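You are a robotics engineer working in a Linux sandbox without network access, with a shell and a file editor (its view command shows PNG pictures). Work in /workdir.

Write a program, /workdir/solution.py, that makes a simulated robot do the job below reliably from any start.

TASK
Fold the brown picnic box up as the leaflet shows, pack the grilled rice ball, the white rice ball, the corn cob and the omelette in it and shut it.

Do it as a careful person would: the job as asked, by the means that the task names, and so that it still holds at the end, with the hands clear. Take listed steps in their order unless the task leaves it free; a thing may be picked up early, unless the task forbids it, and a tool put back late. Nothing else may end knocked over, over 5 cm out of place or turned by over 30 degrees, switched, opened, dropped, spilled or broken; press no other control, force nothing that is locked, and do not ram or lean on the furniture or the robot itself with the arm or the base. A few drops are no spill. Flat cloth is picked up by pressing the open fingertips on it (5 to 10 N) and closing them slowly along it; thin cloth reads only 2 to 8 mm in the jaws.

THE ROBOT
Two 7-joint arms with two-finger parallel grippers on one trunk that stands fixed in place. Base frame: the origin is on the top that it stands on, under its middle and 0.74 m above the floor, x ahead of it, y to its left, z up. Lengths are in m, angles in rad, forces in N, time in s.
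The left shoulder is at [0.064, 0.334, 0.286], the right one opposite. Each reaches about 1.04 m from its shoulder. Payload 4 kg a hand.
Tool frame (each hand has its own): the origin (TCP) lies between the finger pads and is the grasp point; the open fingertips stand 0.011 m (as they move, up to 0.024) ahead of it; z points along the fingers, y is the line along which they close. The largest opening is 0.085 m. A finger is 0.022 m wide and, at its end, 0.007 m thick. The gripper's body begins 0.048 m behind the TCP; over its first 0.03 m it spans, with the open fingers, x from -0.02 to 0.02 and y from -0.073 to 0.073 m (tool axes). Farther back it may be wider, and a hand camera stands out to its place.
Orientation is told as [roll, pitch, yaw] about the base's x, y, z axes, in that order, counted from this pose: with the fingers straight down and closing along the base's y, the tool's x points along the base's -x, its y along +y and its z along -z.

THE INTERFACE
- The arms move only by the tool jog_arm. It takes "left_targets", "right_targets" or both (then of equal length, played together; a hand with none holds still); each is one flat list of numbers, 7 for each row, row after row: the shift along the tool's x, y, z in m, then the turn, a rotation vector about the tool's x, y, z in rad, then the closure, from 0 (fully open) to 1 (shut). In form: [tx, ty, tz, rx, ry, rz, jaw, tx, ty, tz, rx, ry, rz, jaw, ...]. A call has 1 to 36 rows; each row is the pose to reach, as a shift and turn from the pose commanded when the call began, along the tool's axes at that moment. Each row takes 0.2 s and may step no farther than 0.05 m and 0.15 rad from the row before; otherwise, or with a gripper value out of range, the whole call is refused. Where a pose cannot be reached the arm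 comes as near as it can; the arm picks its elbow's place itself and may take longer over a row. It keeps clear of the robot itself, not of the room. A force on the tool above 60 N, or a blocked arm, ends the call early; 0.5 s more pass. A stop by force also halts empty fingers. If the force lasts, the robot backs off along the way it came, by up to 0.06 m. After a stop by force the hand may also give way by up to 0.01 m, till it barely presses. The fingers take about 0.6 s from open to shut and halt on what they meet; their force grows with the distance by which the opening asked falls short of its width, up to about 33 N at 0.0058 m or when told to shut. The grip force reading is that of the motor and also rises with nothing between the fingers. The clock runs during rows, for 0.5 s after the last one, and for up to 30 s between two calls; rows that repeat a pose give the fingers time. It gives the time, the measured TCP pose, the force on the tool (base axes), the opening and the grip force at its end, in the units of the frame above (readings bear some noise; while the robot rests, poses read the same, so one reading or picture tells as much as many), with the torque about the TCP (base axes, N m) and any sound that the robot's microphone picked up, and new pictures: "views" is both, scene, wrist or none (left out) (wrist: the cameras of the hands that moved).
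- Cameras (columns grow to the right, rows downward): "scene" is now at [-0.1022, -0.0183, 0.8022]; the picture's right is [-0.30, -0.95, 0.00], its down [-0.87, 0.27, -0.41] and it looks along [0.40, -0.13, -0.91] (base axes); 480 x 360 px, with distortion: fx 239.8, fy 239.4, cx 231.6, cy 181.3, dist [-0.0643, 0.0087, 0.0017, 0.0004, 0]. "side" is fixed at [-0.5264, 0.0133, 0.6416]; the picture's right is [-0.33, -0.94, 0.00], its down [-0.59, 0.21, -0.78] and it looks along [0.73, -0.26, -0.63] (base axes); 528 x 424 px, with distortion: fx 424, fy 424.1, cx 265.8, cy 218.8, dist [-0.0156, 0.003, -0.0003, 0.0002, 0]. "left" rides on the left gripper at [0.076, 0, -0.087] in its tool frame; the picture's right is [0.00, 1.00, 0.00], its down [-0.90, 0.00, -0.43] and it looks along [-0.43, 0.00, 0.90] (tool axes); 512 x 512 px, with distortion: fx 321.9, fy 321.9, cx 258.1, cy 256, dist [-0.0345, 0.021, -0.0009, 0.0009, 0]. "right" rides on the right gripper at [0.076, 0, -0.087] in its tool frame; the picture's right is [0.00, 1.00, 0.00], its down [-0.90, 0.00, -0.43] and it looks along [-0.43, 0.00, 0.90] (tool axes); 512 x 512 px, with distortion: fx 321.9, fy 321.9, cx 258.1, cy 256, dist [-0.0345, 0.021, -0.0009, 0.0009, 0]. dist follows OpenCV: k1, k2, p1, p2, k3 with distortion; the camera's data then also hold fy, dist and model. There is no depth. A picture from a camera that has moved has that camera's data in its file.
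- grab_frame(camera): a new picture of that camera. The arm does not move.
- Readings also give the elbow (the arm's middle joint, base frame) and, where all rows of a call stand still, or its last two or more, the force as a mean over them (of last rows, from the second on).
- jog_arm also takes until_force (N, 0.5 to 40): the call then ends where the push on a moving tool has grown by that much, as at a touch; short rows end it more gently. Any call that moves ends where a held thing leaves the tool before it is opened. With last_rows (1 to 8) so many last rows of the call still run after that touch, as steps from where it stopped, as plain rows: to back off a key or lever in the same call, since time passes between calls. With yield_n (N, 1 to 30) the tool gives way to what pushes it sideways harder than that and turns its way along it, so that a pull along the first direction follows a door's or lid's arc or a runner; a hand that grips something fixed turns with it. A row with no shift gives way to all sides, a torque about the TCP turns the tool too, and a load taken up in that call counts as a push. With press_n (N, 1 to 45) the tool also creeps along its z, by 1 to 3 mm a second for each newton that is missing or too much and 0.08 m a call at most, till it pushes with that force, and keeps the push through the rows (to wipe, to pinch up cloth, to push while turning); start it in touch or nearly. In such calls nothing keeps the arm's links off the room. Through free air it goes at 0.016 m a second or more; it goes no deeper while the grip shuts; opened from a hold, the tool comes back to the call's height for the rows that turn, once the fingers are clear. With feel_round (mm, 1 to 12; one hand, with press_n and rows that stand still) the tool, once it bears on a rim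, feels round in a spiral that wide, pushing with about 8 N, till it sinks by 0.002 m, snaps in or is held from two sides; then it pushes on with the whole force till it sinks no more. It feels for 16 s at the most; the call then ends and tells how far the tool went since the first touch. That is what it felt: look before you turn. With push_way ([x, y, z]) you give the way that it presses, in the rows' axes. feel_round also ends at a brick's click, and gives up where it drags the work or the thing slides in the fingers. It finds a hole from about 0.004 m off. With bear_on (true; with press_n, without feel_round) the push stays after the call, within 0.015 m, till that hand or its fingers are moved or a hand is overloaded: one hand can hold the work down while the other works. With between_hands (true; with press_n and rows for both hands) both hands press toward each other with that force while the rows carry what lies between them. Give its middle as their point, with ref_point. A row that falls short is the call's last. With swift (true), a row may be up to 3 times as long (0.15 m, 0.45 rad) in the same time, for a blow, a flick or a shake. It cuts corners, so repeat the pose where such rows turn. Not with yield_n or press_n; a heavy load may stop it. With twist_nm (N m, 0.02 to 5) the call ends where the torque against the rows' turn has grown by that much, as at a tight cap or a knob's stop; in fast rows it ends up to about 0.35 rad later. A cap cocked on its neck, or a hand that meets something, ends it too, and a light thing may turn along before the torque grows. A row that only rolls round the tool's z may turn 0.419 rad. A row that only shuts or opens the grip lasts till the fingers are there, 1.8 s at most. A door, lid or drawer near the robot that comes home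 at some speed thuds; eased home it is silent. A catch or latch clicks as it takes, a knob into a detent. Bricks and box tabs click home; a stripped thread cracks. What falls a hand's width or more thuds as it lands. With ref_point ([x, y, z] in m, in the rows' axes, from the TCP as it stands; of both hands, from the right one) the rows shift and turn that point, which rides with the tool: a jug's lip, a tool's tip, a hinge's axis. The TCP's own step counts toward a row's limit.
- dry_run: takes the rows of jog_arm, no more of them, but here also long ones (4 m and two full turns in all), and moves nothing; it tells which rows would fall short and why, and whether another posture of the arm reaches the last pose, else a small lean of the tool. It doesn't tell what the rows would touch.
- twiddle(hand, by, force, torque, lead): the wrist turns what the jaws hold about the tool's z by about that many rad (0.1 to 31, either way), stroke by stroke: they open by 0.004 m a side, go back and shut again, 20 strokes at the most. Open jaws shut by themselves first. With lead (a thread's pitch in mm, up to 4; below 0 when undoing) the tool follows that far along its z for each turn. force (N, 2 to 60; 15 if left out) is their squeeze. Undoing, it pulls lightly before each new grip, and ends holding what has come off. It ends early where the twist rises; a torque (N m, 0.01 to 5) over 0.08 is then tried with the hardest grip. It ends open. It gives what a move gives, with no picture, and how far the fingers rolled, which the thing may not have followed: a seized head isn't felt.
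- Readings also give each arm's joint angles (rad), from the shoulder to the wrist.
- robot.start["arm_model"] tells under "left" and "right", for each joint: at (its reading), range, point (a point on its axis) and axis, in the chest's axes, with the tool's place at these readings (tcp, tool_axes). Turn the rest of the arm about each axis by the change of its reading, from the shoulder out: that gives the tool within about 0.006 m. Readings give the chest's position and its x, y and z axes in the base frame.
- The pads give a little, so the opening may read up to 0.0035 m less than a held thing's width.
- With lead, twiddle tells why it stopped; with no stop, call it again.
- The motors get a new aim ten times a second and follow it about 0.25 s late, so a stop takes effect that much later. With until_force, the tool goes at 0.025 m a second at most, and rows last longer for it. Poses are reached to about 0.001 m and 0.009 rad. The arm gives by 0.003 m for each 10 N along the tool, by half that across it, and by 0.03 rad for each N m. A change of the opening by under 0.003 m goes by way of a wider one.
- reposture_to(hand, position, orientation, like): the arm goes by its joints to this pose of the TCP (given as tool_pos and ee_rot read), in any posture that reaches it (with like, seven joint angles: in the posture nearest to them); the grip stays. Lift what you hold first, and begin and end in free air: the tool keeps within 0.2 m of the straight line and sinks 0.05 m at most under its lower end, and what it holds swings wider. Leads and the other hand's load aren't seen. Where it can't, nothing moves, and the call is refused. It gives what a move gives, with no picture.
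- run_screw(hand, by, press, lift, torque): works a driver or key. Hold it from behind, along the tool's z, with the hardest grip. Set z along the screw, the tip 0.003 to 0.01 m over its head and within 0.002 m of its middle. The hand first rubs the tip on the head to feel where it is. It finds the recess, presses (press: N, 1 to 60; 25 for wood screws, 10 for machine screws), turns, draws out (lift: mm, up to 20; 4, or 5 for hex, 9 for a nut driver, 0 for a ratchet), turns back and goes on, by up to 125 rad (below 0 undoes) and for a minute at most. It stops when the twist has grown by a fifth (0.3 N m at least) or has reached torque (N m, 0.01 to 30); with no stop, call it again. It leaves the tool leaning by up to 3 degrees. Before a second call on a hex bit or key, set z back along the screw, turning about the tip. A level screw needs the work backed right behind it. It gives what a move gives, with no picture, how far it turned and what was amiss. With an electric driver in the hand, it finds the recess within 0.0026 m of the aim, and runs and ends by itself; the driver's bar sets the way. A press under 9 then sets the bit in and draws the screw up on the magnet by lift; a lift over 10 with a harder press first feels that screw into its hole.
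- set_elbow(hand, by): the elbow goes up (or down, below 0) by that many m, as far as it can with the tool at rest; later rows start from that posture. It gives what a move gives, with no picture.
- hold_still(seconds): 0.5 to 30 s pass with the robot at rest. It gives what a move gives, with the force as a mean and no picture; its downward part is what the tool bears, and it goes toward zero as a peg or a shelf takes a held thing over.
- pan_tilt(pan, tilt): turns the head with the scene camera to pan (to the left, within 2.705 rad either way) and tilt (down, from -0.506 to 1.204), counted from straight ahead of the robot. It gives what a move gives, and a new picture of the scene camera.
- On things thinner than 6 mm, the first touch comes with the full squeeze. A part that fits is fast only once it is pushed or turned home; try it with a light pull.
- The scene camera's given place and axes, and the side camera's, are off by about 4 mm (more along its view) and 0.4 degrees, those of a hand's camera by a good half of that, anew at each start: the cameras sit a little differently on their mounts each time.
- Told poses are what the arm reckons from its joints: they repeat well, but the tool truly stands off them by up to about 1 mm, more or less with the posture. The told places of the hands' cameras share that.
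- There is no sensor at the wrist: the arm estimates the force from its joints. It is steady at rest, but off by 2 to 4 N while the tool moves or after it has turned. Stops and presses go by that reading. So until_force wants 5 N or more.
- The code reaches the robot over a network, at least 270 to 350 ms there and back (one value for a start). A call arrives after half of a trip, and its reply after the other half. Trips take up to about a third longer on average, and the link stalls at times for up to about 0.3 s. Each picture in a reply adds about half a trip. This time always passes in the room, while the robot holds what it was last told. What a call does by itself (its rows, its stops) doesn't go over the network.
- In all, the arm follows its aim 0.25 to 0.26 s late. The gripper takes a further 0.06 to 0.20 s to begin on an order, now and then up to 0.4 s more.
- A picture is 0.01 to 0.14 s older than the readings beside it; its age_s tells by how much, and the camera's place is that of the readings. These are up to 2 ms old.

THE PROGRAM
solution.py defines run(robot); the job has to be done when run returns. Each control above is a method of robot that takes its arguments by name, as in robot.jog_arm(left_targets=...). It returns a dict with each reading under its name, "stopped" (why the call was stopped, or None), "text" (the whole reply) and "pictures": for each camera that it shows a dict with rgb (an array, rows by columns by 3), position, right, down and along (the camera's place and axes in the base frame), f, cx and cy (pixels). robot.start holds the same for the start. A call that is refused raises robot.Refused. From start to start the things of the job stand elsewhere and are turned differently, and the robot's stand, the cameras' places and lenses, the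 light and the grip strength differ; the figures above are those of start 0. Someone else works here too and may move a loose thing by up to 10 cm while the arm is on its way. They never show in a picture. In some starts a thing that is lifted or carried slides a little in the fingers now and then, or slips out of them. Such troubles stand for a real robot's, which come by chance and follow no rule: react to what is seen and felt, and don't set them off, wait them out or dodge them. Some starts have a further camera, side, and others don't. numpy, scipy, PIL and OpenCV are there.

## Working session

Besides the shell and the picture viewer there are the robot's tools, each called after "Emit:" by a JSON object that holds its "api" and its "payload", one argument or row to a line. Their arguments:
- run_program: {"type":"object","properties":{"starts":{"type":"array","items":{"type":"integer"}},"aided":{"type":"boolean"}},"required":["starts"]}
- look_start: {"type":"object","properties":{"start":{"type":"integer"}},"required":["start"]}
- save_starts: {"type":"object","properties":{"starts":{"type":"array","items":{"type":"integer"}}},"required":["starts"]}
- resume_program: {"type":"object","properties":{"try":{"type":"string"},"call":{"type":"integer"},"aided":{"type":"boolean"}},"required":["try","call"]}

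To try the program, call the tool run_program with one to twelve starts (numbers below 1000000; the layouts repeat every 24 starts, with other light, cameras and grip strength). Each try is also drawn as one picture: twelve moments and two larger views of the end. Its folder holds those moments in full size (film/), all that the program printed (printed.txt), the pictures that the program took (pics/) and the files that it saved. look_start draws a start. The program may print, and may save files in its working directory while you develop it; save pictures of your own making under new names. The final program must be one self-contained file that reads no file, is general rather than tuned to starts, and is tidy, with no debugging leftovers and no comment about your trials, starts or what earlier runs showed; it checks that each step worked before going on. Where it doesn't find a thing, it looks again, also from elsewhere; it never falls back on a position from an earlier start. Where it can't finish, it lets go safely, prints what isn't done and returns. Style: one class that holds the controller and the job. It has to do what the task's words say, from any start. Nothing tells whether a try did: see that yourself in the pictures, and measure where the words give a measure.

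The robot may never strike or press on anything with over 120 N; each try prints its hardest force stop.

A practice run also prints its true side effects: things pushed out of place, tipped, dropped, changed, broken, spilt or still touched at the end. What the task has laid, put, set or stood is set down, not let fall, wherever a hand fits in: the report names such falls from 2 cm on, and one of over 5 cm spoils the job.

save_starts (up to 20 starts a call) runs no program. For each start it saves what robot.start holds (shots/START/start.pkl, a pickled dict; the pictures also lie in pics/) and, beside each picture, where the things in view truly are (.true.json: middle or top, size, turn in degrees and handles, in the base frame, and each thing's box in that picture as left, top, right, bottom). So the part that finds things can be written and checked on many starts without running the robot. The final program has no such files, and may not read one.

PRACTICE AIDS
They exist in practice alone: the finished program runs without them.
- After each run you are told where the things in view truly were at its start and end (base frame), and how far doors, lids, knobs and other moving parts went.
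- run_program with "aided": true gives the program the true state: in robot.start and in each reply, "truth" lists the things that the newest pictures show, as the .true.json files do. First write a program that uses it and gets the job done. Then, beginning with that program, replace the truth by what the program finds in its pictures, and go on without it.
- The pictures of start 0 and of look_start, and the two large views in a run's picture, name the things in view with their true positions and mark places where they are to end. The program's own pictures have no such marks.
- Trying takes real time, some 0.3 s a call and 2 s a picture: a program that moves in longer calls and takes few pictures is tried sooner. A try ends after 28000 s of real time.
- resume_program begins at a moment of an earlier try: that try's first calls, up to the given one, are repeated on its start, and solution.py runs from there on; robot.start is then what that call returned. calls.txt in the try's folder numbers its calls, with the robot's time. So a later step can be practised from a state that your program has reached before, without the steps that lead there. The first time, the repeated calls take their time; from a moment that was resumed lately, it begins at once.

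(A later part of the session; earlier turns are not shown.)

```bash
cd /workdir && cat src/d_look.py
```

```text
    # ---------------------------------------------------------------- looking

    def view(self, reading, name):
        robot = np.concatenate([self.present_spheres(hand) for hand in HANDS] + [self.columns(), POST])
        return make_view(name, reading["pictures"][name], robot)

    def corrected(self, views):
        return [nudged(view, self.errors[CAMERAS.index(view.name)]) for view in views]

    def past_leaflet(self, views):
        return [masked(view, [placed(self.leaflet, LEAFLET_CORNERS)]) for view in views]

    def past_box(self, views):
        shapes = [placed(frame, panel.outline) for frame, panel in zip(box_frames(self.box, self.angles), PANELS.values())]
        return [masked(view, shapes) for view in views]

    def camera(self, name):
        return self.head if name == "scene" else self.tool(name) @ self.mounts[name]

    def turn_head(self, pan, tilt):
        self.reading = self.robot.pan_tilt(pan=float(np.clip(pan, -2.7, 2.7)), tilt=float(min(tilt, 1.2)))
        self.head = camera_frame(self.reading["pictures"]["scene"])
        return self.view(self.reading, "scene")

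    def look(self, points, cameras=CAMERAS):
        """Views from those of the cameras that have some of the points before them; the head is turned to them."""
        views = []
        for name in cameras:
            local = placed(np.linalg.inv(self.camera(name)), points)
            in_field = (np.abs(local[:, :2]).max(1) < 0.78 * local[:, 2]) & (local[:, 2] < 0.6)
            if name == "scene" and unit(local.mean(0))[2] < 0.94:
                x, y, z = points.mean(0) - self.head[:3, 3]
                views.append(self.turn_head(np.arctan2(y, x), np.arctan2(-z, np.hypot(x, y))))
            elif name == "scene" or in_field.mean() > 0.05:
                views.append(self.view(self.robot.grab_frame(camera=name), name))
        return views

    def look_closely(self, target, distance, hands=HANDS):
        """Bring a hand's camera over the target, to a place from which it was not seen lately, and give its view."""
        moves = []
        for hand in hands:
            strokes, mount = [], self.mounts[hand]
            for axes, _ in leaning_attitudes((0, 18, 35), range(0, 360, 30)):
                along = axes @ mount[:3, 2]
                eye = target - along * distance
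                sight = np.insert(np.linspace(eye, target, 12)[:-3], 3, 0, axis=1)
                free = min(sphere_gap(sight, self.columns()), block_gap(sight, self.surroundings(False)))
                if -along[2] > 0.8 and all(np.linalg.norm(eye - seen) > 0.3 * distance for seen in self.eyes[-3:]):
                    strokes.append(Stroke(pose(eye - axes @ mount[:3, 3], axes)[None], np.array([MAX_OPENING]), [1],
                                          3 * (1 + along[2]) + 20 * max(0.07 - free, 0)))
            moves += self.moves(strokes, np.eye(4), [hand])[:40:10]
        for move in sorted(moves, key=lambda move: move.cost):
            with contextlib.suppress(NoWay):
                self.reach(move)
                self.eyes.append(self.camera(move.hand)[:3, 3])
                return self.look(target[None], [move.hand])
        return []

    def blind_spot(self, views):
        """A spot of the table, most likely amid a large part that none of the views shows."""
        cells = placed(self.table, np.stack(np.meshgrid(*np.linspace(-TABLE_HALF, TABLE_HALF, 40).T, 0), -1)[:, :, 0])
        seen = sum(sampled(view.shades, pixels(view, cells))[..., 3] for view in self.past_leaflet(views)) > 0
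        free = block_gap(np.insert(cells, 3, 0, axis=-1)[:, :, None], self.loose_things(False)) > 0.02
        odds = ndimage.gaussian_filter(free * (1.0 - seen), 3, mode="constant").ravel() ** 4 + 1e-12
        return self.random.choice(cells.reshape(-1, 3), p=odds / odds.sum())

    # ---------------------------------------------------------------- finding things

    def survey(self):
        """Look all round, then closely, and find the table and everything on it."""
        if self.box is not None:
            self.withdraw()
        aside = self.random.uniform(-.3, .3)
        views = [self.turn_head(pan + aside, 1.15) for pan in (-2.25, -.75, .75, 2.25)]
        self.find_table(self.corrected(views))
        for hand in HANDS:
            self.back_out(hand)
        views += self.find_box(views)
        self.leaflet = search(self.corrected(views), PATTERNS["leaflet"], self.leaflet, (.02, .02, 4), (.005, .005, 1)).frame
        views += self.find_board(views)
        for name in FOODS:
            if name in self.pending:
                views += self.find_food(name, views)

    def find_table(self, views):
        """Find the table and the leaflet, which faces away from the counter."""
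        table = search(views, PATTERNS["table"], np.eye(4), (.64, .64, 90), (.04, .04, 5))
        leaflet = search(views, PATTERNS["leaflet"], table.frame, (*TABLE_HALF, 180), (.025, .025, 9))
        if table.match < 0.4 or leaflet.match < 0.42:
            raise Trouble("the table and the leaflet cannot be made out")
        self.table = table.frame @ flat_pose(0, 0, 180 * (table.frame[:, 0] @ leaflet.frame[:, 1] < 0))
        self.leaflet = leaflet.frame

    def find_box(self, views):
        """Find the box anywhere on the table and measure it with the hands' cameras; returns the new views."""
        found = search(self.past_leaflet(self.corrected(views)), box_pattern(EZ, self.angles), self.table,
                       (*TABLE_HALF, 180), (.025, .025, 7.5))
        middle = EY * np.percentile(card_points([self.angles])[:, 1], (0, 100)).mean()
        guesses = [found.frame, found.frame @ pose(2 * middle, turn(EZ, 180))] + [self.box] * (self.box is not None)
        if self.box is None:
            self.box = found.frame
        close = [view for hand in HANDS for view in self.look_closely(placed(found.frame, middle), 0.42, [hand])]
        self.measure_box(LOOSE, close + views, guesses)
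        return close

    def find_board(self, views):
        """Find the serving board, looking into blind spots if need be; returns the new views."""
        new, target = [], None
        for _ in range(8):
            seen = self.past_box(self.past_leaflet(self.corrected(views + new)))
            found = search(seen, PATTERNS["board"], self.table, (*TABLE_HALF, 90), (.02, .02, 10))
            likely = found.match > 0.5 and found.share > 0.4
            if likely and target is not None and np.linalg.norm(target - found.frame[:3, 3]) < 0.08:
                self.board = found.frame
                return new
            target = found.frame[:3, 3] if likely else self.blind_spot(views + new)
            new += self.look_closely(target, 0.36)
        raise Trouble("the serving board cannot be found")

    def spot_food(self, name, views, guess, span):
        """The best find of a food within the span (x, y) of a guessed frame, standing on the board or lower."""
        for span in (span, (.016, .016)):
            found = search(self.corrected(views), PATTERNS[name], guess, (*span, FOOD_TURNS[name]), (.008, .008, 20))
            on_board = np.all(np.abs(place_of(np.linalg.inv(self.board) @ found.frame)[:2]) < BOARD[:2])
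            in_box = np.all(np.abs(place_of(np.linalg.inv(self.box) @ found.frame)[:2]) < 0.085)
            guess = pose(EZ * (BOARD[2] if on_board else CARD * in_box)) @ flat_pose(*place_of(found.frame))
        return found

    def note_food(self, name, views, guess, span):
        """Note where a food is if the views show it well, and tell whether they do; one inside the box is packed."""
        if not views:
            return False
        found = self.spot_food(name, views, guess, span)
        rigour = 1 if apart(guess, found.frame, (.006, .006, 180)) else 0.7
        if found.match < rigour * FOOD_MATCH or found.share < rigour * 0.6:
            return False
        food = self.foods[name] = Food(found.frame, SHAPES[name][:, :2], SHAPES[name][0, 2])
        in_box = np.linalg.inv(self.box) @ food.frame
        if "back" not in self.pending and np.all(np.abs(placed(in_box, SHAPES[name])[:, :2] - [0, .002]) < ROOM_HALF):
            self.packed[name] = self.foods.pop(name)._replace(frame=in_box)
            self.pending.remove(name)
        return True

    def find_food(self, name, views):
        """Find a food anywhere on the table with a hand's camera; returns the new views."""
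        close, far = ([view for view in views if (view.name == "scene") == kind] for kind in (False, True))
        new, guess = [], pose(EZ * BOARD[2]) @ self.table
        for attempt in range(10):
            if self.note_food(name, close + new, pose(EZ * BOARD[2]) @ self.board, BOARD[:2]) or self.note_food(name, new[-1:] or close, guess, TABLE_HALF):
                return new
            places = [self.board, self.box] if attempt else [self.spot_food(name, far, guess, TABLE_HALF).frame]
            new += self.look_closely(places[attempt - 1][:3, 3] if attempt < 3 else self.blind_spot(close + new), 0.36)
        raise Trouble(f"the {name} cannot be found")

    def watch(self, views):
        """See that the leaflet and the board still stand where they stood, as far as the views show them."""
        for name, seen in (("leaflet", views), ("board", self.past_box(self.past_leaflet(views)))):
            near, wide = (search(self.corrected(seen), PATTERNS[name], getattr(self, name), span, np.divide(span, steps))
                          for span, steps in (((.004, .004, 1), 1), ((.11, .11, 30), 5)))
            if near.share > 0.25 and wide.share > 0.35 and wide.match > max(near.match + 0.22, 0.45):
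                setattr(self, name, wide.frame)
                raise Trouble(f"the {name} has been moved")

    # ---------------------------------------------------------------- measuring the box

    def fitted_box(self, views, angles, slack, guesses):
        """The best fit of the box at a guessed place, or at one near by that its outline in a view suggests."""
        fits = [fit_box(views, guess, angles, self.errors, self.trust, slack) for guess in guesses]
        for guess, view in itertools.product(guesses, self.corrected(views[:3])):
            pattern = box_pattern(placed(np.linalg.inv(guess), view.frame[:3, 3]), angles)
            found = search([view], pattern, guess, (.11, .11, 28), (.012, .012, 4))
            if found.match > 0.4 and all(apart(found.frame, fit.box, (.003, .003, 1.5)) for fit in fits):
                fits.append(fit_box(views, found.frame, angles, self.errors, self.trust, LOOSE))
        return max(fits, key=lambda fit: fit.score + (fit is fits[0]) * (25 if slack is FIRM else 5))

    def fitted_creases(self, views, fit, chain):
        """The best fit with this chain of creases in any state, and by how much it beats unlike states."""
        seen = [nudged(view, fit.errors[CAMERAS.index(view.name)]) for view in views]
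        fits = [fit._replace(score=fit.score + 6)] + [fit_box(views, fit.box, angles, self.errors, self.trust, LOOSE)
                                                      for angles in likely_angles(seen, fit.box, fit.angles, chain)]
        best = max(fits, key=lambda fit: fit.score)
        return best, best.score - max((fit.score for fit in fits if np.abs(
            slopes_of(fit.angles, chain) - slopes_of(best.angles, chain)).max() > 15), default=0)

    def measure_box(self, slack, views=None, guesses=None):
        """Measure the place of the box, and the creases of a fold just tried; if they stand right, it is done."""
        name = self.tried
        angles, chains = (recipe(name, self.angles).result, crease_chains(name)) if name else (self.angles, [])
        if views is None:
            views = self.look(placed(self.box, card_points([angles])))
            self.watch(views[:1])
        views = self.past_leaflet(views)
        for attempt in range(4):
            fit, leads = self.fitted_box(views, angles, slack, guesses or [self.box]), []
            for chain in chains:
                fit, lead = self.fitted_creases(views, fit, chain)
                leads.append(lead)
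            settled = not name or (leads[0] > 5 or attempt > 1) and (stands_right(name, fit.angles) or attempt)
            if settled and fit.match > 0.5 and np.all(fit.doubt < BOX_DOUBT * (1 + attempt)):
                break
            if self.holder or attempt == 3:
                raise Trouble("the box cannot be made out")
            panel = PANELS[name or "floor"]
            target = placed(fit.box @ panel_frames(angles)[name or "floor"], panel.outline.mean(0))
            views = self.past_leaflet(self.look_closely(target, 0.33)) + views
        self.box, self.tried = fit.box, None
        self.angles = {**angles, **{crease: fit.angles[crease] for chain in chains for crease in sum(chain, ())}}
        if slack is LOOSE and fit.match > 0.6:
            self.errors, self.trust = fit.errors, fit.trust
        if name and stands_right(name, self.angles):
            self.pending.remove(name)
        elif name == "front" and not stands_right("inner", self.angles):
            self.pending.insert(0, "inner")
```

```bash
cd /workdir && cat src/e_job.py
```

```text
    # ---------------------------------------------------------------- choosing the next step

    def fold_plan(self, how, box):
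        """The best way to follow a recipe with the box in this place, or None."""
        if self.box_room(box[:2, 3], yaw_of(box), how.swept) < MARGIN:
            return None
        works, plans = self.moves(how.works, box), []
        spots = placed(np.linalg.inv(self.table) @ box, [hold.poses[-1][:3, 3] for hold in how.holds])
        borne = np.flatnonzero((np.abs(spots[:, :2]) < TABLE_HALF - 0.03).all(1))
        for hand in HANDS:
            own = [move for move in works if move.hand == hand]
            sample = [how.holds[i] for i in self.random.permutation(borne)[:500]]
            holds = own and self.moves(sample, box, [OTHER[hand]])
            if holds:
                plans.append(self.pair(own, holds, box[:3, :3] @ how.along, how.joined))
        return min(filter(None, plans), key=lambda plan: plan.cost, default=None)

    def carry_bulges(self, start, goal, blocks):
        """The bulges, with their costs, that make the way between two frames short, clear and safely over the table."""
        bulges = np.linspace(-.6, .6, 25)
        ways = np.array([bulging(start, goal, bulge, 30) for bulge in bulges])
        gaps = self.hand_gap(np.insert(ways, 3, 0, axis=2)[:, :, None] + CARRIED, blocks)
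        edges = (TABLE_HALF - np.abs(placed(np.linalg.inv(self.table), ways)[..., :2])).min(-1)
        lengths = np.linalg.norm(np.diff(ways, axis=1), axis=2).sum(1)
        costs = lengths * (1.5 + 2 * (crowding(gaps) + crowding(edges - .04)).mean(1)) - 0.6
        return [(bulges[i], max(costs[i], 0)) for i in np.argsort(costs)[[0, 2, 5]]]

    def pack_plan(self, name, box):
        """The best way to take a food to a free corner of the box in this place, or None."""
        food = self.foods[name]
        foods = ([food_block(other) for key, other in self.foods.items() if key != name]
                 + [food_block(other, box) for other in self.packed.values()])
        others = foods + panel_blocks(box, self.angles, list(PANELS)[1:])
        blocks = self.surroundings(False) + others
        slots = [box @ pose(slot) for slot in SLOTS if block_gap(np.append(placed(box, slot), .029)[None], foods) > 0]
        goals = np.array([slot @ flat_pose(0, 0, yaw) for slot in slots for yaw in range(0, 360, 30)])
        bulges = [self.carry_bulges(food.frame, slot, blocks) for slot in slots]
        best = None
        for lean, hand in itertools.product(LEANS, HANDS if slots else ()):
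            grips, choices, bound = food_grips(food, lean), [], best.cost - 0.3 if best else np.inf
            for grip in itertools.compress(grips, self.within_reach(hand, food.frame @ [grip.poses[1] for grip in grips])):
                taking = block_gap(hand_spheres(food.frame @ grip.poses[1], grip.openings[1]), others)
                if taking > 0 and grip.penalty < bound:
                    leaving = block_gap(hand_spheres(goals @ grip.poses[2], grip.openings[2] + FOOD_RELEASE), others)
                    costs = grip.penalty + 60 * (max(.012 - taking, 0) + np.maximum(.008 - leaving, 0))
                    free = np.flatnonzero((leaving > 0) & (costs < bound))
                    choices += [(grip._replace(penalty=costs[i] + cost), food.frame, goals[i], bulge)
                                for i in free[self.within_reach(hand, goals[free] @ grip.poses[2])]
                                for bulge, cost in bulges[i // 12] if costs[i] + cost < bound]
            choices.sort(key=lambda choice: choice[0].penalty + self.random.random())
            strokes = self.clear_between_poses([packing(*choice) for choice in choices[:50]], blocks)
            for move in self.moves(strokes, np.eye(4), [hand], with_board=False)[:1]:
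                if not best or move.cost < best.cost:
                    best = Plan(move.cost, move, None)
        return best

    def clear_between_poses(self, strokes, blocks):
        """The packing strokes that keep the hand clear of the blocks all the way while it carries the food."""
        covers = (hand_spheres(s.poses[3:-3], s.openings[3]) for s in strokes)
        return [s for s, cover in zip(strokes, covers)
                if self.hand_gap(np.linspace(cover[:-1], cover[1:], 4), blocks).min() > .014]

    def plans(self, recipes, box):
        """The plans for those of the steps that can be done with the box in this place."""
        plans = {name: self.fold_plan(how, box) if how else self.pack_plan(name, box) for name, how in recipes.items()}
        return {name: plan for name, plan in plans.items() if plan}

    def choose(self, names):
        """The easiest of these steps and its plan; the box is first shifted if that makes them easier."""
        recipes = {name: None if name in FOODS else recipe(name, self.angles) for name in names}
        self.chart_table()
        plans = self.plans(recipes, self.box)
        for shifts in range(4):
            if any(plan.cost < EASY_COST + shifts for plan in plans.values()):
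                break
            way = self.way_to_better_place(recipes, worth(plans))
            if way is None:
                break
            self.shift_box(way)
            plans = self.plans(recipes, self.box)
        if not plans:
            raise Trouble("the hands cannot get at the " + " or the ".join(names))
        return min(plans.items(), key=lambda item: item[1].cost)

    # ---------------------------------------------------------------- shifting the box

    def ways_for_box(self):
        """Chains of places (x, y, yaw) along which the box can slide, with their costs; cheap ones tend to come first.

        A fingertip can draw the flat blank along, but cannot turn it.
        """
        here, points = place_of(self.box), card_points([self.angles])
        middle = (36, 36, 45)
        places = here + (np.stack(np.indices((73, 73, 90)), -1) - middle) * LATTICE
        on_table = (np.abs((places[:, :, 0, :2] - self.table[:2, 3]) @ self.table[:2, :2]) < TABLE_HALF).all(-1)
        on_table[0], on_table[:, 0] = False, False

        def room_for(local):
            room = np.full(places.shape[:3], -1.0)
            room[on_table] = np.stack([self.box_room(places[on_table, 0, :2], yaw, local)
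                                       for yaw in places[0, 0, :, 2]], -1)
            return room

        room = room_for(np.concatenate([points, FLOOR_FEET]))
        steps = np.linalg.norm((places - here) / LATTICE, axis=-1)
        # Flat card passes under the robot's feet, but is better kept from them; the floor must not end under one.
        tolls = LATTICE[0] * np.where(room_for(points[::2] + EZ) > 0, 1.0, 2.0)
        tolls[room < np.minimum(room[middle] - 0.003 + 0.002 * steps, BOX_MARGIN)] = np.inf
        if not self.walls():
            tolls[:, :, np.arange(90) != middle[2]] = np.inf
        costs, before = cheapest_ways(tolls, middle)
        floor = np.concatenate([along_outline(PANELS["floor"].outline * share, .04) for share in (1, .4)])
        goals = np.flatnonzero(np.isfinite(costs) & (room_for(floor + EZ).ravel() > 0) & (costs > 0))
        for goal in goals[np.argsort((costs[goals] + 0.05) ** 2 * self.random.random(len(goals)))]:
            cells = [goal]
            while before[cells[-1]] >= 0:
                cells.append(before[cells[-1]])
            way = places.reshape(-1, 3)[cells[::-1]]
            way[:, 2] = np.unwrap(way[:, 2], period=360)
            yield costs[goal], np.concatenate([way[:-1:2], way[-1:]])

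    def way_to_better_place(self, recipes, present_worth):
        """The places along which to shift the box so that the steps become easier, or None."""
        found = []
        for count, (cost, way) in enumerate(itertools.islice(self.ways_for_box(), 4000)):
            if count > 40 and len(found) >= 8 or count > (150 if present_worth else 500) and (found or present_worth):
                break
            gain = worth(self.plans(recipes, flat_pose(*way[-1]))) - present_worth - 0.3
            if gain > 0 and self.can_shift(way):
                found.append((gain - cost, way))
        return max(found, key=lambda item: item[0])[1] if found else None

    def walls(self):
        """The walls by which the box can be held."""
        return [name for name in SIDES + ("front",) if name not in self.pending]

    def shifting_move(self, way):
        """A move that takes the box as far along the way as one grip can, and the rest of the way."""
        grips = [grip for wall in self.walls() for grip in wall_grips(wall, self.angles)]
        grips = grips or clear_of_card(press_strokes([(0, .015, 0)]), [self.angles])
        box = flat_pose(*way[0])
        shifts = [np.linalg.inv(box) @ flat_pose(*place) for place in way[1:None if self.walls() else 5]]
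        while shifts:
            moves = self.moves([carrying(grip, shifts) for grip in grips], box)
            if moves:
                return moves[0], way[len(shifts):]
            shifts = shifts[:len(shifts) * 2 // 3]
        return None, way

    def can_shift(self, way):
        move, rest = self.shifting_move(way)
        return move is not None and (len(rest) == 1 or self.can_shift(rest))

    def shift_box(self, way):
        """Slide the box along the way, by a wall or, while it is flat, under a fingertip."""
        while len(way) > 1 and not apart(self.box, flat_pose(*way[0]), (.04, .04, 5)):
            move, way = self.shifting_move(np.concatenate([[place_near(self.box, way[0])], way[1:]]))
            if move is None:
                return
            planned = self.box
            self.reach(move)
            self.take_hold(move, DRAG_FORCE)
            pressed = self.aim[move.hand] @ np.linalg.inv(move.stroke.poses[1])
            self.play(move, first=2 + bool(self.walls()), last=-2, shift=pressed)
            self.set_opening(move.hand, move.stroke.openings[-1])
            self.play(move, first=-1)
            self.box, self.holder = flat_pose(*way[0]) @ np.linalg.inv(planned) @ self.box, None
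            self.measure_box(FIRM if self.walls() else LOOSE)

    # ---------------------------------------------------------------- the steps

    def box_shift(self):
        """Measure by how much the box stands off the place for which the moves were planned."""
        planned = self.box
        self.measure_box(FIRM)
        if apart(planned, self.box, (.008, .008, 3)):
            raise Amiss("the box is not where it was")
        return self.box @ np.linalg.inv(planned)

    def take_hold(self, hold, force):
        """Pinch a wall of the box or press on its card with this force; returns the box's shift from its planned place."""
        hand, contact = hold.hand, hold.stroke.poses[1]
        self.holder = hand
        if hold.stroke.openings[0]:
            self.ease_to(hand, contact)
            self.set_opening(hand, 0)
        else:
            unloaded = self.force(hand)
            self.ease_to(hand, pose(EZ * 0.004) @ contact)
            self.jog(hand, [contact], rows=2)
            lever = WRIST_LEVER * np.linalg.norm(contact[:2, 2])
            self.press_down(hand, min(force, WRIST_TORQUE / (lever + 1e-3)), unloaded)
        return self.box_shift()

    def crease(self, plan, shift):
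        """Fold a panel right over and keep it pressed there till the crease has set."""
        self.play(plan.work, last=16, shift=shift)
        self.press_down(plan.work.hand, CREASE_FORCE)
        self.reading = self.robot.hold_still(seconds=DWELL)
        self.play(plan.work, first=16, shift=shift)

    def turn_ear(self, plan, shift):
        self.play(plan.work, shift=shift)

    def roll_front(self, plan, shift):
        self.play(plan.work, last=-2, shift=shift)
        self.reading = self.robot.hold_still(seconds=DWELL)
        self.play(plan.work, first=-2, shift=shift)

    def pinch(self, move, key, shift):
        """Play one leg of a stroke that has springy card between the fingers; returns the width between them."""
        try:
            self.play(move, key, key + 1, shift)
        except Trouble as trouble:
            # When the card gives way between the fingers, the robot takes that for a lost grip.
            if "left the tool" not in str(trouble):
                raise
            self.play(move, key, key + 1, shift)
        return self.reading[move.hand + "_gripper_width"]

    def tuck_front(self, plan, shift):
        work = plan.work
        self.play(work, last=5, shift=shift)
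        caught = any(self.pinch(work, key, shift) > .036 and self.reading[work.hand + "_grip_force"] > 18
                     for key in range(5, 9))
        if caught or all(self.pinch(work, key, shift) > .015 for key in (9, 9, 8, 9, 9)):
            self.set_opening(work.hand, MAX_OPENING)
            raise Trouble("the inner wall is caught across the fingers")
        self.pinch(work, 10, shift)
        self.play(work, first=11, last=-1, shift=shift)
        self.press_down(work.hand, TAB_FORCE)
        self.play(work, first=-1, shift=shift)

    def raise_back(self, plan, shift):
        self.play(plan.work, last=10, shift=shift)
        self.reading = self.robot.hold_still(seconds=DWELL)
        self.play(plan.work, first=10, last=-2, shift=shift)
        self.set_opening(plan.work.hand, plan.work.stroke.openings[-1])
        self.play(plan.work, first=-1, shift=shift)

    def shut_lid(self, plan, shift):
        work, hold = plan.work, plan.hold
        self.play(work, last=10, shift=shift)
        self.set_opening(hold.hand, 0)
        self.holder = work.hand
        self.travel({hold.hand: hold.joints[0]})
        self.play(hold, last=2, shift=shift)
        self.holder = hold.hand
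        self.play(work, first=10, last=14, shift=shift)
        self.jog(work.hand, [shift @ work.stroke.poses[14]], rows=5, partner=[shift @ hold.stroke.poses[2]])
        self.jog(work.hand, [shift @ work.stroke.poses[15]], rows=5, partner=[shift @ hold.stroke.poses[3]])
        self.play(work, first=16, shift=shift)
        self.reading = self.robot.hold_still(seconds=2 * DWELL)

    def lift(self, hand):
        """Ease the hand off what it presses on, and raise it clear."""
        rise = max(HOVER + .04 - self.aim[hand][2, 3], .05)
        self.jog(hand, [pose(EZ * height) @ self.aim[hand] for height in (0.012, rise)], rows=3)

    def fold(self, name, plan):
        """Fold a panel as planned and see that it stays."""
        action = {"inner": self.roll_front, "front": self.tuck_front, "back": self.raise_back, "lid": self.shut_lid,
                  **dict.fromkeys(EARS, self.turn_ear)}.get(name, self.crease)
        if name == "lid":
            self.reach(plan.work)
            shift = self.box_shift()
        else:
            self.reach(plan.hold, plan.work)
            shift = self.take_hold(plan.hold, HOLD_FORCE)
        self.tried = name
        action(plan, shift)
        self.set_opening(self.holder, plan.hold.stroke.openings[0])
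        self.lift(self.holder)
        self.holder = None
        self.measure_box(LOOSE)
        if name in self.pending:
            raise Amiss(f"the {name} has not stayed folded")

    def pack(self, name, plan):
        """Take a food from where it lies and set it down in the box."""
        move, planned = plan.work, self.foods[name].frame
        hand, (poses, openings, rows, _) = move.hand, move.stroke
        self.reach(move)
        for height in (0.035, 0):
            if not self.note_food(name, self.look(planned[None, :3, 3], [hand]), planned, (.11, .11)):
                raise Trouble(f"the {name} is not to be seen where it was")
            if apart(planned, self.foods[name].frame, (.006, .006, 12)):
                raise Amiss(f"the {name} is not where it was")
            shift = self.foods[name].frame @ np.linalg.inv(planned)
            self.ease_to(hand, pose(EZ * height) @ shift @ poses[1])
        self.play(move, first=2, last=3, shift=shift)
        self.check_grip(name, move)
        try:
            self.play(move, first=3, last=4, shift=shift)
            self.play(move, first=4, last=-3)
            self.check_grip(name, move)
            self.ease_to(hand, pose(EZ * 0.014) @ poses[-3])
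        except Trouble:
            self.put_back(move)
            raise
        self.jog(hand, poses[-3:-2], rows=3, until_force=TOUCH_FORCE)
        self.set_opening(hand, openings[-1])
        self.play(move, first=-1)
        self.measure_box(FIRM)
        goal = poses[-3] @ np.linalg.inv(poses[1]) @ planned
        if not self.note_food(name, self.look(goal[None, :3, 3], [hand]), goal, (.03, .03)) or name in self.pending:
            raise Trouble(f"the {name} is not to be seen in the box")

    def gripping(self, move):
        return self.reading[move.hand + "_gripper_width"] > move.stroke.openings[2] + 0.0008

    def check_grip(self, name, move):
        if not self.gripping(move):
            raise Trouble(f"the {name} is not in the fingers")

    def put_back(self, move):
        """Carry a food that is still in the fingers back along its way and set it down where it was taken."""
        self.reading = self.robot.hold_still(seconds=1)
        if self.gripping(move):
            way = move.stroke.poses[3:-3]
            nearest = np.linalg.norm(way[:, :2, 3] - self.tool(move.hand)[:2, 3], axis=1).argmin()
            self.jog(move.hand, way[nearest::-1], rows=3)
            self.jog(move.hand, move.stroke.poses[1:2], rows=3, until_force=TOUCH_FORCE)

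    def free_hands(self):
        """Let go with both hands and raise them, the holding one last."""
        for hand in sorted(HANDS, key=lambda hand: hand == self.holder):
            self.jog(hand, [pose(EZ * 0.002) @ self.tool(hand)], rows=3)
            if self.tool(hand)[2, 3] < 0.3:
                self.set_opening(hand, min(self.opening[hand] + 0.016, MAX_OPENING))
                self.lift(hand)
        self.holder = None

    def withdraw(self):
        for hand in sorted(HANDS, key=lambda hand: -self.tool(hand)[2, 3]):
            with contextlib.suppress(Trouble):
                self.travel({hand: self.rest_posture(hand)})

    def stage(self):
        return next(stage for stage in STAGES if self.pending[0] in stage)

    def do_step(self):
        name, plan = self.choose([name for name in self.stage() if name in self.pending])
        (self.pack if name in FOODS else self.fold)(name, plan)
        self.spent.clear()

    def do_job(self):
        setbacks, sure = Counter(), False
        while self.pending:
            stage = self.stage()
            try:
                (self.do_step if sure else self.survey)()
                sure = True
            except (Trouble, self.robot.Refused) as trouble:
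                self.free_hands()
                setbacks[stage] += 1
                sure = isinstance(trouble, Amiss)
                if setbacks[stage] > MAX_SETBACKS + len(stage):
                    print(f"Stopped: {trouble}. Not done: {', '.join(self.pending)}.")
                    break
                print(f"Trying again: {trouble}.")
        if self.box is not None:
            self.withdraw()


def run(robot):
    PicnicPacker(robot).do_job()
```

```bash
cd /workdir && sed -n 1,441p src/c_ctrl.py | cut -c1-200 | head -c 29500
```

```text
class PicnicPacker:
    def __init__(self, robot):
        self.robot = robot
        self.reading = robot.start
        self.arms = {hand: self.upright_arm(robot.start["arm_model"][hand]) for hand in HANDS}
        self.aim = {hand: self.tool(hand) for hand in HANDS}
        self.opening = {hand: min(self.reading[hand + "_gripper_width"], MAX_OPENING) for hand in HANDS}
        self.mounts = {hand: np.linalg.inv(self.tool(hand)) @ camera_frame(robot.start["pictures"][hand]) for hand in HANDS}
        self.head = camera_frame(robot.start["pictures"]["scene"])
        self.eyes, self.spent = [], []
        self.random = np.random.default_rng(0)
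        self.table = self.leaflet = self.board = self.box = self.chart = None
        self.angles = {}
        self.foods, self.packed = {}, {}
        self.pending = [name for stage in STAGES for name in stage]
        self.holder = self.tried = None
        self.errors, self.trust = 0 * CAMERA_DOUBT, np.diag(CAMERA_DOUBT.ravel() ** -2)

    # ---------------------------------------------------------------- kinematics

    def upright_arm(self, model):
        """The arm's joint points, axis signs and tool pose with all joints at zero."""
        frame, points, signs = pose(self.reading["chest position"]), [], []
        for point, axis, angle in zip(model["point"], unit(np.array(model["axis"])), model["at"]):
            points.append(placed(frame, point))
            signs.append(np.sign((frame[:3, :3] @ axis).sum()))
            axes = turn(axis, -np.degrees(angle))
            frame = frame @ pose(point - axes @ point, axes)
        tool = frame @ pose(model["tcp"], np.array(model["tool_axes"]).T)
        return {"points": np.array(points + [tool[:3, 3]]), "signs": np.array(signs),
                "axes": np.round(tool[:3, :3]), "range": np.array(model["range"])}

    def forward(self, hand, joints):
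        """Tool poses, joint points and joint axes for a batch of joint angles."""
        arm, count = self.arms[hand], len(joints)
        x, y, z = (np.tile(axis, (count, 1)) for axis in np.eye(3))
        at = np.tile(arm["points"][0], (count, 1))
        cos, sin = np.cos(joints), np.sin(joints) * arm["signs"]
        points, axes = [], []
        for i, link in enumerate(np.diff(arm["points"], axis=0)):
            c, s = cos[:, i, None], sin[:, i, None]
            points.append(at)
            axes.append((y if i % 2 else z) * arm["signs"][i])
            if i % 2:
                z, x = c * z + s * x, c * x - s * z
            else:
                x, y = c * x + s * y, c * y - s * x
            at = at + link[0] * x + link[1] * y + link[2] * z
        tools = np.tile(np.eye(4), (count, 1, 1))
        tools[:, :3, :3], tools[:, :3, 3] = np.stack([x, y, z], -1) @ arm["axes"], at
        return tools, np.stack(points, 1), np.stack(axes, 1)

    def postures(self, hand, tools):
        """Rough joint angles for the tool poses at several elbow places, and the pose that each is for."""
        arm = self.arms[hand]
        heights = arm["points"][:, 2]
        upper, fore, wrist = np.diff(heights[[1, 3, 5, 7]])
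        shoulder = np.append(arm["points"][0, :2], heights[1])
        spans = tools[:, :3, 3] - wrist * tools[:, :3, 2] - shoulder
        lengths = np.linalg.norm(spans, axis=1)
        near = np.flatnonzero((lengths > 0.24) & (lengths < upper + fore - 0.002))
        which, swivel, branch = (grid.ravel() for grid in np.meshgrid(near, [0.05, -.4, .4, -.8, .8], [1, -1]))
        line, length = unit(spans[which]), lengths[which, None]
        up = unit(EZ - line * line[:, 2:])
        along = (upper ** 2 - fore ** 2 + length ** 2) / (2 * length)
        elbow = line * along + np.sqrt(upper ** 2 - along ** 2) * (
            up * np.cos(swivel)[:, None] + np.cross(line, up) * np.sin(swivel)[:, None])
        joints = np.zeros((len(which), 7))
        if len(which):
            joints[:, 0] = np.arctan2(branch * elbow[:, 1], branch * elbow[:, 0])
            joints[:, 1] = branch * np.arccos(elbow[:, 2] / upper)
            so_far = Rotation.from_euler("ZY", joints[:, :2])
            forearm = so_far.inv().apply(unit(spans[which] - elbow))
            joints[:, 2], joints[:, 3] = np.arctan2(forearm[:, 1], forearm[:, 0]), np.arccos(forearm[:, 2])
            so_far = so_far * Rotation.from_euler("ZY", joints[:, 2:4])
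            rest = so_far.inv().as_matrix() @ tools[which, :3, :3] @ arm["axes"].T
            joints[:, 4] = np.arctan2(rest[:, 1, 2], rest[:, 0, 2])
            joints[:, 5] = np.arccos(np.clip(rest[:, 2, 2], -1, 1))
            joints[:, 6] = np.arctan2(rest[:, 2, 1], -rest[:, 2, 0])
        natural = np.abs(joints[:, 2]) < 1.9
        return (joints * arm["signs"])[natural], which[natural]

    def tracked(self, hand, joints, tools):
        """Where the joints end when the tool is jogged to the poses, and whether it gets there freely."""
        for share in (0.5, 1, 1, 1):
            now, points, axes = self.forward(hand, joints)
            twist = np.cross(now[:, :3, :3], tools[:, :3, :3], axis=1).sum(2) / 2
            miss = np.concatenate([tools[:, :3, 3] - now[:, :3, 3], twist], 1)
            columns = np.concatenate([np.cross(axes, now[:, None, :3, 3] - points), axes], 2)
            square = np.swapaxes(columns, 1, 2) @ columns + 1e-5 * np.eye(6)
            joints = joints + share * (columns @ np.linalg.solve(square, miss[..., None]))[..., 0]
        return joints, (np.linalg.norm(miss, axis=1) < 0.004) & (self.joint_room(hand, joints) > 0)

    def joint_room(self, hand, joints):
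        low, high = self.arms[hand]["range"].T
        return np.minimum(joints - low - [.06, .06, .06, .25, .06, .06, .06], high - 0.04 - joints).min(-1)

    # ---------------------------------------------------------------- obstacles

    def spheres(self, hand, joints, openings):
        tools, points, _ = self.forward(hand, joints)
        return np.concatenate([hand_spheres(tools, openings), link_spheres(points)], 1)

    def present_spheres(self, hand):
        return self.spheres(hand, self.joints(hand)[None], self.opening[hand])[0]

    def column(self, hand):
        """Spheres that cover the fixed foot of an arm, up to its shoulder."""
        x, y, _ = self.arms[hand]["points"][0]
        return np.array([[x, y, z, r] for z, r in ((.02, .052), (.06, .052), (.1, .05), (.14, .05), (.18, .052),
                                                   (.23, .06), (.285, .068))])

    def columns(self):
        return np.concatenate([self.column(hand) for hand in HANDS] + [POST[:1]])

    def loose_things(self, with_board=True):
        """Blocks for the leaflet, and for the board and the foods that are not yet packed."""
        blocks = []
        if self.leaflet is not None:
            sheet = self.leaflet @ pose(axes=turn(EX, LEAFLET_SLOPE))
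            blocks += [block(sheet, (-.212, 0, -.01), (.212, .3, .002)),
                       block(self.leaflet, (-.212, .09, 0), (.212, .2, .17)),
                       block(self.leaflet, (-.212, 0, 0), (.212, .2, .001))]
        if with_board and self.board is not None:
            blocks += [block(self.board, (-.05, -.16, 0), (.05, .16, .012))] + [*map(food_block, self.foods.values())]
        return blocks

    def surroundings(self, with_board=True):
        """Blocks for the table top, the camera post, the furniture round the table and what stands on it."""
        blocks = [block(np.eye(4), (-2, -2, -1), (2, 2, 0))] + post_blocks()
        if self.table is not None:
            blocks += [block(self.table, (-2, -2, -1), (2, -.85, 2)), block(self.table, (.35, -2, -1), (2, 2, .37)),
                       block(self.table, (.41, -2, 0), (2, 2, .7)), block(self.table, (-.02, -.9, -1), (.35, -.66, .4))]
        return blocks + self.loose_things(with_board)

    def chart_table(self):
        """Chart the room that there is at each spot of the table: to the edge, and for flat, raised and tall card."""
        cells = np.stack(np.meshgrid(CHART, CHART, 0, 0, indexing="ij"), -1)[:, :, 0]
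        edge = (TABLE_HALF - np.abs(cells[:, :, 0, :2])).min(-1)
        cells[..., :3] = placed(self.table, cells[..., :3])
        flat = block_gap(cells, self.loose_things())
        cells[..., 2] = 0.04
        raised = np.minimum(flat, sphere_gap(cells, self.columns()))
        cells[..., 2] = 0.08
        self.chart = np.array([edge, flat, raised, np.minimum(raised, block_gap(cells, post_blocks()))], np.float32)

    def box_room(self, spots, yaw, points):
        """Room round these points of the card with the box at each of the spots (x, y), turned by the yaw.

        Points below the card are those that the table has to bear.
        """
        layer = np.digitize(points[:, 2], [-CARD, 2 * CARD, WALL + 2 * CARD])
        origins = ((spots - self.table[:2, 3]) @ self.table[:2, :2]).astype(np.float32)
        offsets = (points @ turn(EZ, yaw - yaw_of(self.table)).T).astype(np.float32)
        row, column = (np.clip((origins[..., k, None] + offsets[:, k] - CHART[0]) / (CHART[1] - CHART[0]) + 0.5,
                               0, len(CHART) - 1).astype(int) for k in (0, 1))
        return self.chart[layer, row, column].min(-1)

    def hand_gap(self, spheres, blocks):
        """Room round the hand; its pads may touch the table, which is the first block."""
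        above = (spheres[..., PADS:, 2] - spheres[..., PADS:, 3]).min(-1, initial=1) + 0.015
        return np.minimum(np.minimum(block_gap(spheres, blocks[1:]), sphere_gap(spheres, self.columns())), above)

    def link_gap(self, hand, links, blocks):
        return np.minimum(block_gap(links, blocks), sphere_gap(links, self.column(OTHER[hand])))

    # ---------------------------------------------------------------- planning

    def within_reach(self, hand, tools):
        """Which of the tool poses the hand can take, judged roughly."""
        joints, which = self.postures(hand, tools)
        if len(which):
            spheres, blocks = self.spheres(hand, joints, MAX_OPENING / 2), self.surroundings(False)
            which = which[np.min([self.joint_room(hand, joints), self.hand_gap(spheres[:, :-LINKS], blocks),
                                  self.link_gap(hand, spheres[:, -LINKS:], blocks)], axis=0) > 0]
        return np.isin(np.arange(len(tools)), which)

    def moves(self, strokes, frame, hands=HANDS, with_board=True):
        """All ways to play one of these strokes (of equal length, given in the frame), best first.

        Moves like those spent since the last step was done count as worse.
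        """
        if not strokes:
            return []
        blocks = self.surroundings(with_board)
        tools = frame @ np.array([stroke.poses for stroke in strokes])
        covers = hand_spheres(tools, np.array([stroke.openings for stroke in strokes]))
        room = self.hand_gap(covers, blocks).min(1)
        clear = np.flatnonzero(room > MARGIN)
        found = []
        for hand in hands:
            joints, which = self.postures(hand, tools[clear, 0])
            which = clear[which]
            gap, chain, links = room[which], np.zeros((len(which), 0, 7)), np.zeros((len(which), 0, LINKS, 4))
            for k in range(tools.shape[1]):
                if not len(which):
                    break
                joints, good = self.tracked(hand, joints, tools[which, k])
                now = link_spheres(self.forward(hand, joints)[1])
                gap = np.minimum(gap, self.link_gap(hand, now, blocks))
                good &= gap > MARGIN
                chain, links = np.append(chain, joints[:, None], 1)[good], np.append(links, now[:, None], 1)[good]
                joints, which, gap = joints[good], which[good], gap[good]
            if len(which):
                costs = (crowding(gap) + 2 * np.maximum(0.2 - self.joint_room(hand, chain).min(1), 0)
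                         + 0.15 * joint_span(chain[:, 0], self.joints(hand))
                         + 0.7 * sum(joint_span(chain[:, 0], move.joints[0]) < 0.1
                                     for move in self.spent if move.hand == hand))
                whole = np.concatenate([covers[which], links], 2)
                found += [Move(hand, strokes[i]._replace(poses=tools[i]), chain[n], whole[n],
                               costs[n] + strokes[i].penalty) for n, i in enumerate(which)]
        return sorted(found, key=lambda move: move.cost)

    def pair(self, works, holds, along, joined):
        """The best plan from one hand's working moves and the other's holding moves, or None.

        The hands should be in line along the given direction. Where the holder joins in late, the forces
        are slight and the arms may come closer.
        """
        best, margin = None, ARM_MARGIN / 2 if joined else ARM_MARGIN
        holds = holds[:40] + holds[40::len(holds) // 200 + 1]
        resting = np.array([move.spheres[-1] for move in holds])
        spots = np.array([move.stroke.poses[-1][:3, 3] for move in holds])
        for work in works[:10] + works[10::len(works) // 25 + 1]:
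            bound = best.cost if best else np.inf
            askew = np.abs((spots - work.stroke.poses[1][:3, 3]) @ along)
            costs = work.cost + np.array([move.cost for move in holds]) + (askew / 0.04) ** 2
            alive = np.flatnonzero((costs < bound) & (askew < 0.045))
            gaps = np.full(len(alive), 1.0)
            for k in sorted(range(joined, len(work.spheres)), key=lambda k: (k % 4, -k)):
                gaps = np.minimum(gaps, sphere_gap(resting[alive], work.spheres[k]))
                keep = (gaps > margin) & (costs[alive] + crowding(gaps) < bound)
                alive, gaps = alive[keep], gaps[keep]
            totals = costs[alive] + crowding(gaps)
            for n in np.argsort(totals):
                if sphere_gap(holds[alive[n]].spheres, work.spheres[[joined, -1]]).min() > margin:
                    best = Plan(totals[n], work, holds[alive[n]])
                    break
        return best

    def route(self, hand, first, last, other):
        """Joint waypoints from first to last past all obstacles and the other arm's spheres, or None."""
        blocks = self.surroundings()
        if self.box is not None:
            blocks += panel_blocks(self.box, self.angles)
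        low, high = self.arms[hand]["range"].T

        def gaps(joints):
            spheres = self.spheres(hand, joints, self.opening[hand])
            fist, links = spheres[:, :-LINKS], spheres[:, -LINKS:]
            folded = np.linalg.norm(fist[:, :, None, :3] - links[:, None, :4, :3], axis=-1) - fist[:, :, None, 3]
            return np.min([self.hand_gap(fist, blocks), self.link_gap(hand, links, blocks),
                           sphere_gap(spheres, other), folded.min((1, 2)) - 0.055,
                           fist[..., 2].min(1) - 0.04], axis=0)

        ends = gaps(np.array([first, last])) - 0.004

        def free(a, b):
            line = np.linspace(a, b, int(joint_span(a, b) / 0.015) + 2)
            need = np.minimum(ends[0] + 0.05 * joint_span(line, first), ends[1] + 0.05 * joint_span(line, last))
            return bool(np.all(gaps(line) > np.minimum(need, 0.03)))

        if ends[1] < 0:
            return None
        if free(first, last):
            return [first, last]
        trees = [[[first]], [[last]]]
        for attempt in range(1200):
            grown, facing = trees[attempt % 2], trees[1 - attempt % 2]
            target = first + self.random.random() * (last - first)
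            target = np.clip(target + self.random.normal(size=7) * min(0.25 + attempt / 300, 1.5), low + .1, high - .1)
            chain = min(grown, key=lambda chain: joint_span(chain[-1], target))
            target = chain[-1] + (target - chain[-1]) * min(1, 0.25 / joint_span(chain[-1], target))
            if not free(chain[-1], target):
                continue
            grown.append(chain + [target])
            meeting = min(facing, key=lambda chain: joint_span(chain[-1], target))
            if free(target, meeting[-1]):
                way = (grown[-1] + meeting[::-1])[::-1 if attempt % 2 else 1]
                for _ in range(2):
                    way = [q for a, b in zip(way, way[1:]) for q in np.linspace(a, b, 3, endpoint=False)] + way[-1:]
                    short, i = way[:1], 0
                    while i < len(way) - 1:
                        i = next((k for k in range(len(way) - 1, i + 1, -1) if free(way[i], way[k])), i + 1)
                        short.append(way[i])
                    way = short[::-1]
                return way
        return None

    # ---------------------------------------------------------------- moving

    def tool(self, hand):
        axes = Rotation.from_euler("xyz", self.reading[hand + "_ee_rot"]).as_matrix() @ FINGERS_DOWN
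        return pose(self.reading[hand + "_tool_pos"], axes)

    def joints(self, hand):
        return np.array(self.reading[hand + "_joint angles"])

    def force(self, hand):
        return np.array(self.reading[hand + "_ft_force"])

    def jog(self, hand, poses, openings=None, rows=1, partner=None, **options):
        """Take the tool through the poses in straight lines, and the other through the partner poses.

        Returns why it stopped early, if it did.
        """
        openings = np.broadcast_to(self.opening[hand] if openings is None else openings, len(poses))
        ways = {hand: poses} if partner is None else {hand: poses, OTHER[hand]: partner}
        steps, before, width = [], self.aim, self.opening[hand]
        for k, (opening, least) in enumerate(zip(openings, np.broadcast_to(rows, len(poses)))):
            legs = {side: shift_and_turn(before[side], way[k]) for side, way in ways.items()}
            count = max(least, *(int(max(np.linalg.norm(leg[:3]) / 0.025, np.linalg.norm(leg[3:]) / 0.12)) + 1
                                 for leg in legs.values()))
            for share in np.arange(1, count + 1) / count:
                steps.append(({side: before[side] @ pose(leg[:3] * share, Rotation.from_rotvec(leg[3:] * share).as_matrix())
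                               for side, leg in legs.items()}, width + share * (opening - width)))
            before, width = steps[-1]
        for first in range(0, len(steps), 36):
            targets = {side + "_targets": [] for side in ways}
            for goals, self.opening[hand] in steps[first:first + 36]:
                for side, goal in goals.items():
                    targets[side + "_targets"] += [*shift_and_turn(self.aim[side], goal).tolist(),
                                                   float(np.clip(1 - self.opening[side] / MAX_OPENING, 0, 1))]
            self.reading = self.robot.jog_arm(**targets, **options)
            self.aim.update(goals)
            if self.reading["stopped"] or "out of reach" in self.reading["text"]:
                self.aim.update({side: self.tool(side) for side in (HANDS if self.reading["stopped"] else ways)})
                return self.reading["stopped"] or "out of reach"
        return None

    def set_opening(self, hand, opening):
        if abs(opening - self.opening[hand]) > 1e-4:
            self.opening[hand] = opening
            self.jog(hand, [self.aim[hand]])

    def follow(self, hand, way):
        """Drive the joints through the waypoints in short legs, and tell whether they kept to them."""
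        for a, b in zip(way, way[1:]):
            for joints in np.linspace(a, b, int(joint_span(a, b) / 0.4) + 2)[1:]:
                goal = self.forward(hand, joints[None])[0][0]
                tilt = Rotation.from_matrix(goal[:3, :3] @ FINGERS_DOWN).as_euler("xyz")
                try:
                    self.reading = self.robot.reposture_to(hand=hand, position=goal[:3, 3].tolist(),
                                                           orientation=tilt.tolist(), like=joints.tolist())
                except self.robot.Refused:
                    return False
                self.aim[hand] = goal
                if self.reading["stopped"]:
                    self.aim = {side: self.tool(side) for side in HANDS}
                    raise Trouble(f"the {hand} arm did not arrive ({self.reading['stopped']})")
                if np.abs(self.joints(hand) - joints).max() > 0.2:
                    return False
        return True

    def rest_posture(self, hand, *others):
        """Joint angles that hold the hand high up, out of the view and clear of the other arm and these spheres."""
        others = np.concatenate([spheres.reshape(-1, 4) for spheres in (self.present_spheres(OTHER[hand]), *others)])
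        blocks = self.surroundings()
        sign = self.arms[hand]["signs"][0]
        choices = np.array([[sign * swing, lean, 0, 1.5, 0, 1.4, self.joints(hand)[6]]
                            for swing in np.linspace(-2.6, 2.6, 27) for lean in (-0.3, -0.1, 0.1)])
        spheres = self.spheres(hand, choices, MAX_OPENING)
        room = np.minimum(block_gap(spheres, blocks), sphere_gap(spheres, others))
        outward = sign * choices[:, 0] * np.sign(self.arms[hand]["points"][0, 1])
        return choices[np.argmax(30 * np.minimum(room, 0.07) - np.abs(outward - 0.7))]

    def travel(self, goals, attempts=4):
        """Bring each hand to its joint angles, setting one arm aside first where they block each other."""
        orders = [[(hand, goals[hand]) for hand in order] for order in itertools.permutations(goals)]
        orders += [[(OTHER[legs[0][0]], self.rest_posture(OTHER[legs[0][0]]))] + legs for legs in orders
                   if not self.holder]
        for legs in orders:
            at, ways = {hand: self.joints(hand) for hand in HANDS}, []
            for hand, goal in legs:
                other = self.spheres(OTHER[hand], at[OTHER[hand]][None], self.opening[OTHER[hand]])
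                way = self.route(hand, at[hand], goal, other)
                if way is None:
                    break
                ways.append((hand, way))
                at[hand] = goal
            else:
                astray = next((hand for hand, way in ways if not self.follow(hand, way)), None)
                if astray is None:
                    return None
                if attempts == 1:
                    raise NoWay("an arm will not take the planned posture")
                if attempts == 2:
                    self.travel({astray: self.rest_posture(astray)}, 1)
                return self.travel(goals, attempts - 1)
        raise NoWay("there is no clear way for the arms")

    def reach(self, *moves):
        """Bring the hands to the starts of their moves; a hand without one keeps out of the way."""
        goals = {move.hand: move.joints[0] for move in moves}
        idle = OTHER[moves[0].hand]
        if idle not in goals and (sphere_gap(self.present_spheres(idle), moves[0].spheres) < 0.05
                                  or self.tool(idle)[2, 3] < 0.33):
            goals = {idle: self.rest_posture(idle, moves[0].spheres), **goals}
        for move in moves:
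            self.set_opening(move.hand, min(move.stroke.openings[0], self.opening[move.hand]))
        self.travel(goals)
        for move in moves:
            self.set_opening(move.hand, move.stroke.openings[0])

    def ease_to(self, hand, goal):
        """Move the hand gently to a pose on the way to which it should touch nothing."""
        stopped = self.jog(hand, [goal], rows=3, until_force=TOUCH_FORCE)
        if stopped:
            raise Trouble(f"the {hand} hand met something ({stopped})")

    def back_out(self, hand):
        """Draw a hand that stands close to an obstacle away from it by the shortest straight way."""
        ways = [self.table[:3, :3] @ turn(EZ, bearing)[0] for bearing in range(0, 360, 45)] + [EZ]
        goals = np.array([pose(way * length) for length in np.arange(0, .3, .01) for way in ways]) @ self.tool(hand)
        nearest = np.argmax(self.hand_gap(hand_spheres(goals, self.opening[hand]), self.surroundings()) > 0.025)
        if nearest:
            self.ease_to(hand, goals[nearest])

    def press_down(self, hand, force, unloaded=0):
        """Make the fingertips, which touch the card, press straight down on it with about this force."""
        tools, points, axes = self.forward(hand, self.joints(hand)[None])
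        levers = np.cross(axes[0], tools[0, :3, 3] - points[0])
        give = TOOL_GIVE * np.eye(3) + JOINT_GIVE * levers.T @ levers
        for _ in range(4):
            excess = self.force(hand) - unloaded - force * EZ
            lead = self.aim[hand][:3, 3] - self.tool(hand)[:3, 3]
            wanted = lead + 0.9 * give @ excess
            step = unit(wanted) * min(np.linalg.norm(wanted), MAX_LEAD) - lead
            if np.linalg.norm(excess) < 3.5 or np.linalg.norm(step) < 0.001:
                return
            if self.jog(hand, [pose(step) @ self.aim[hand]] * 2, rows=2):
                raise Trouble(f"the {hand} hand could not press down")

    def play(self, move, first=1, last=None, shift=np.eye(4)):
        """Play a stretch of a move's stroke, shifted by as much as its object has since moved."""
        poses, openings, rows, _ = move.stroke
        stopped = self.jog(move.hand, shift @ poses[first:last], openings[first:last], rows[first:last])
        if stopped:
            raise Trouble(f"the {move.hand} hand was stopped ({stopped})")
```

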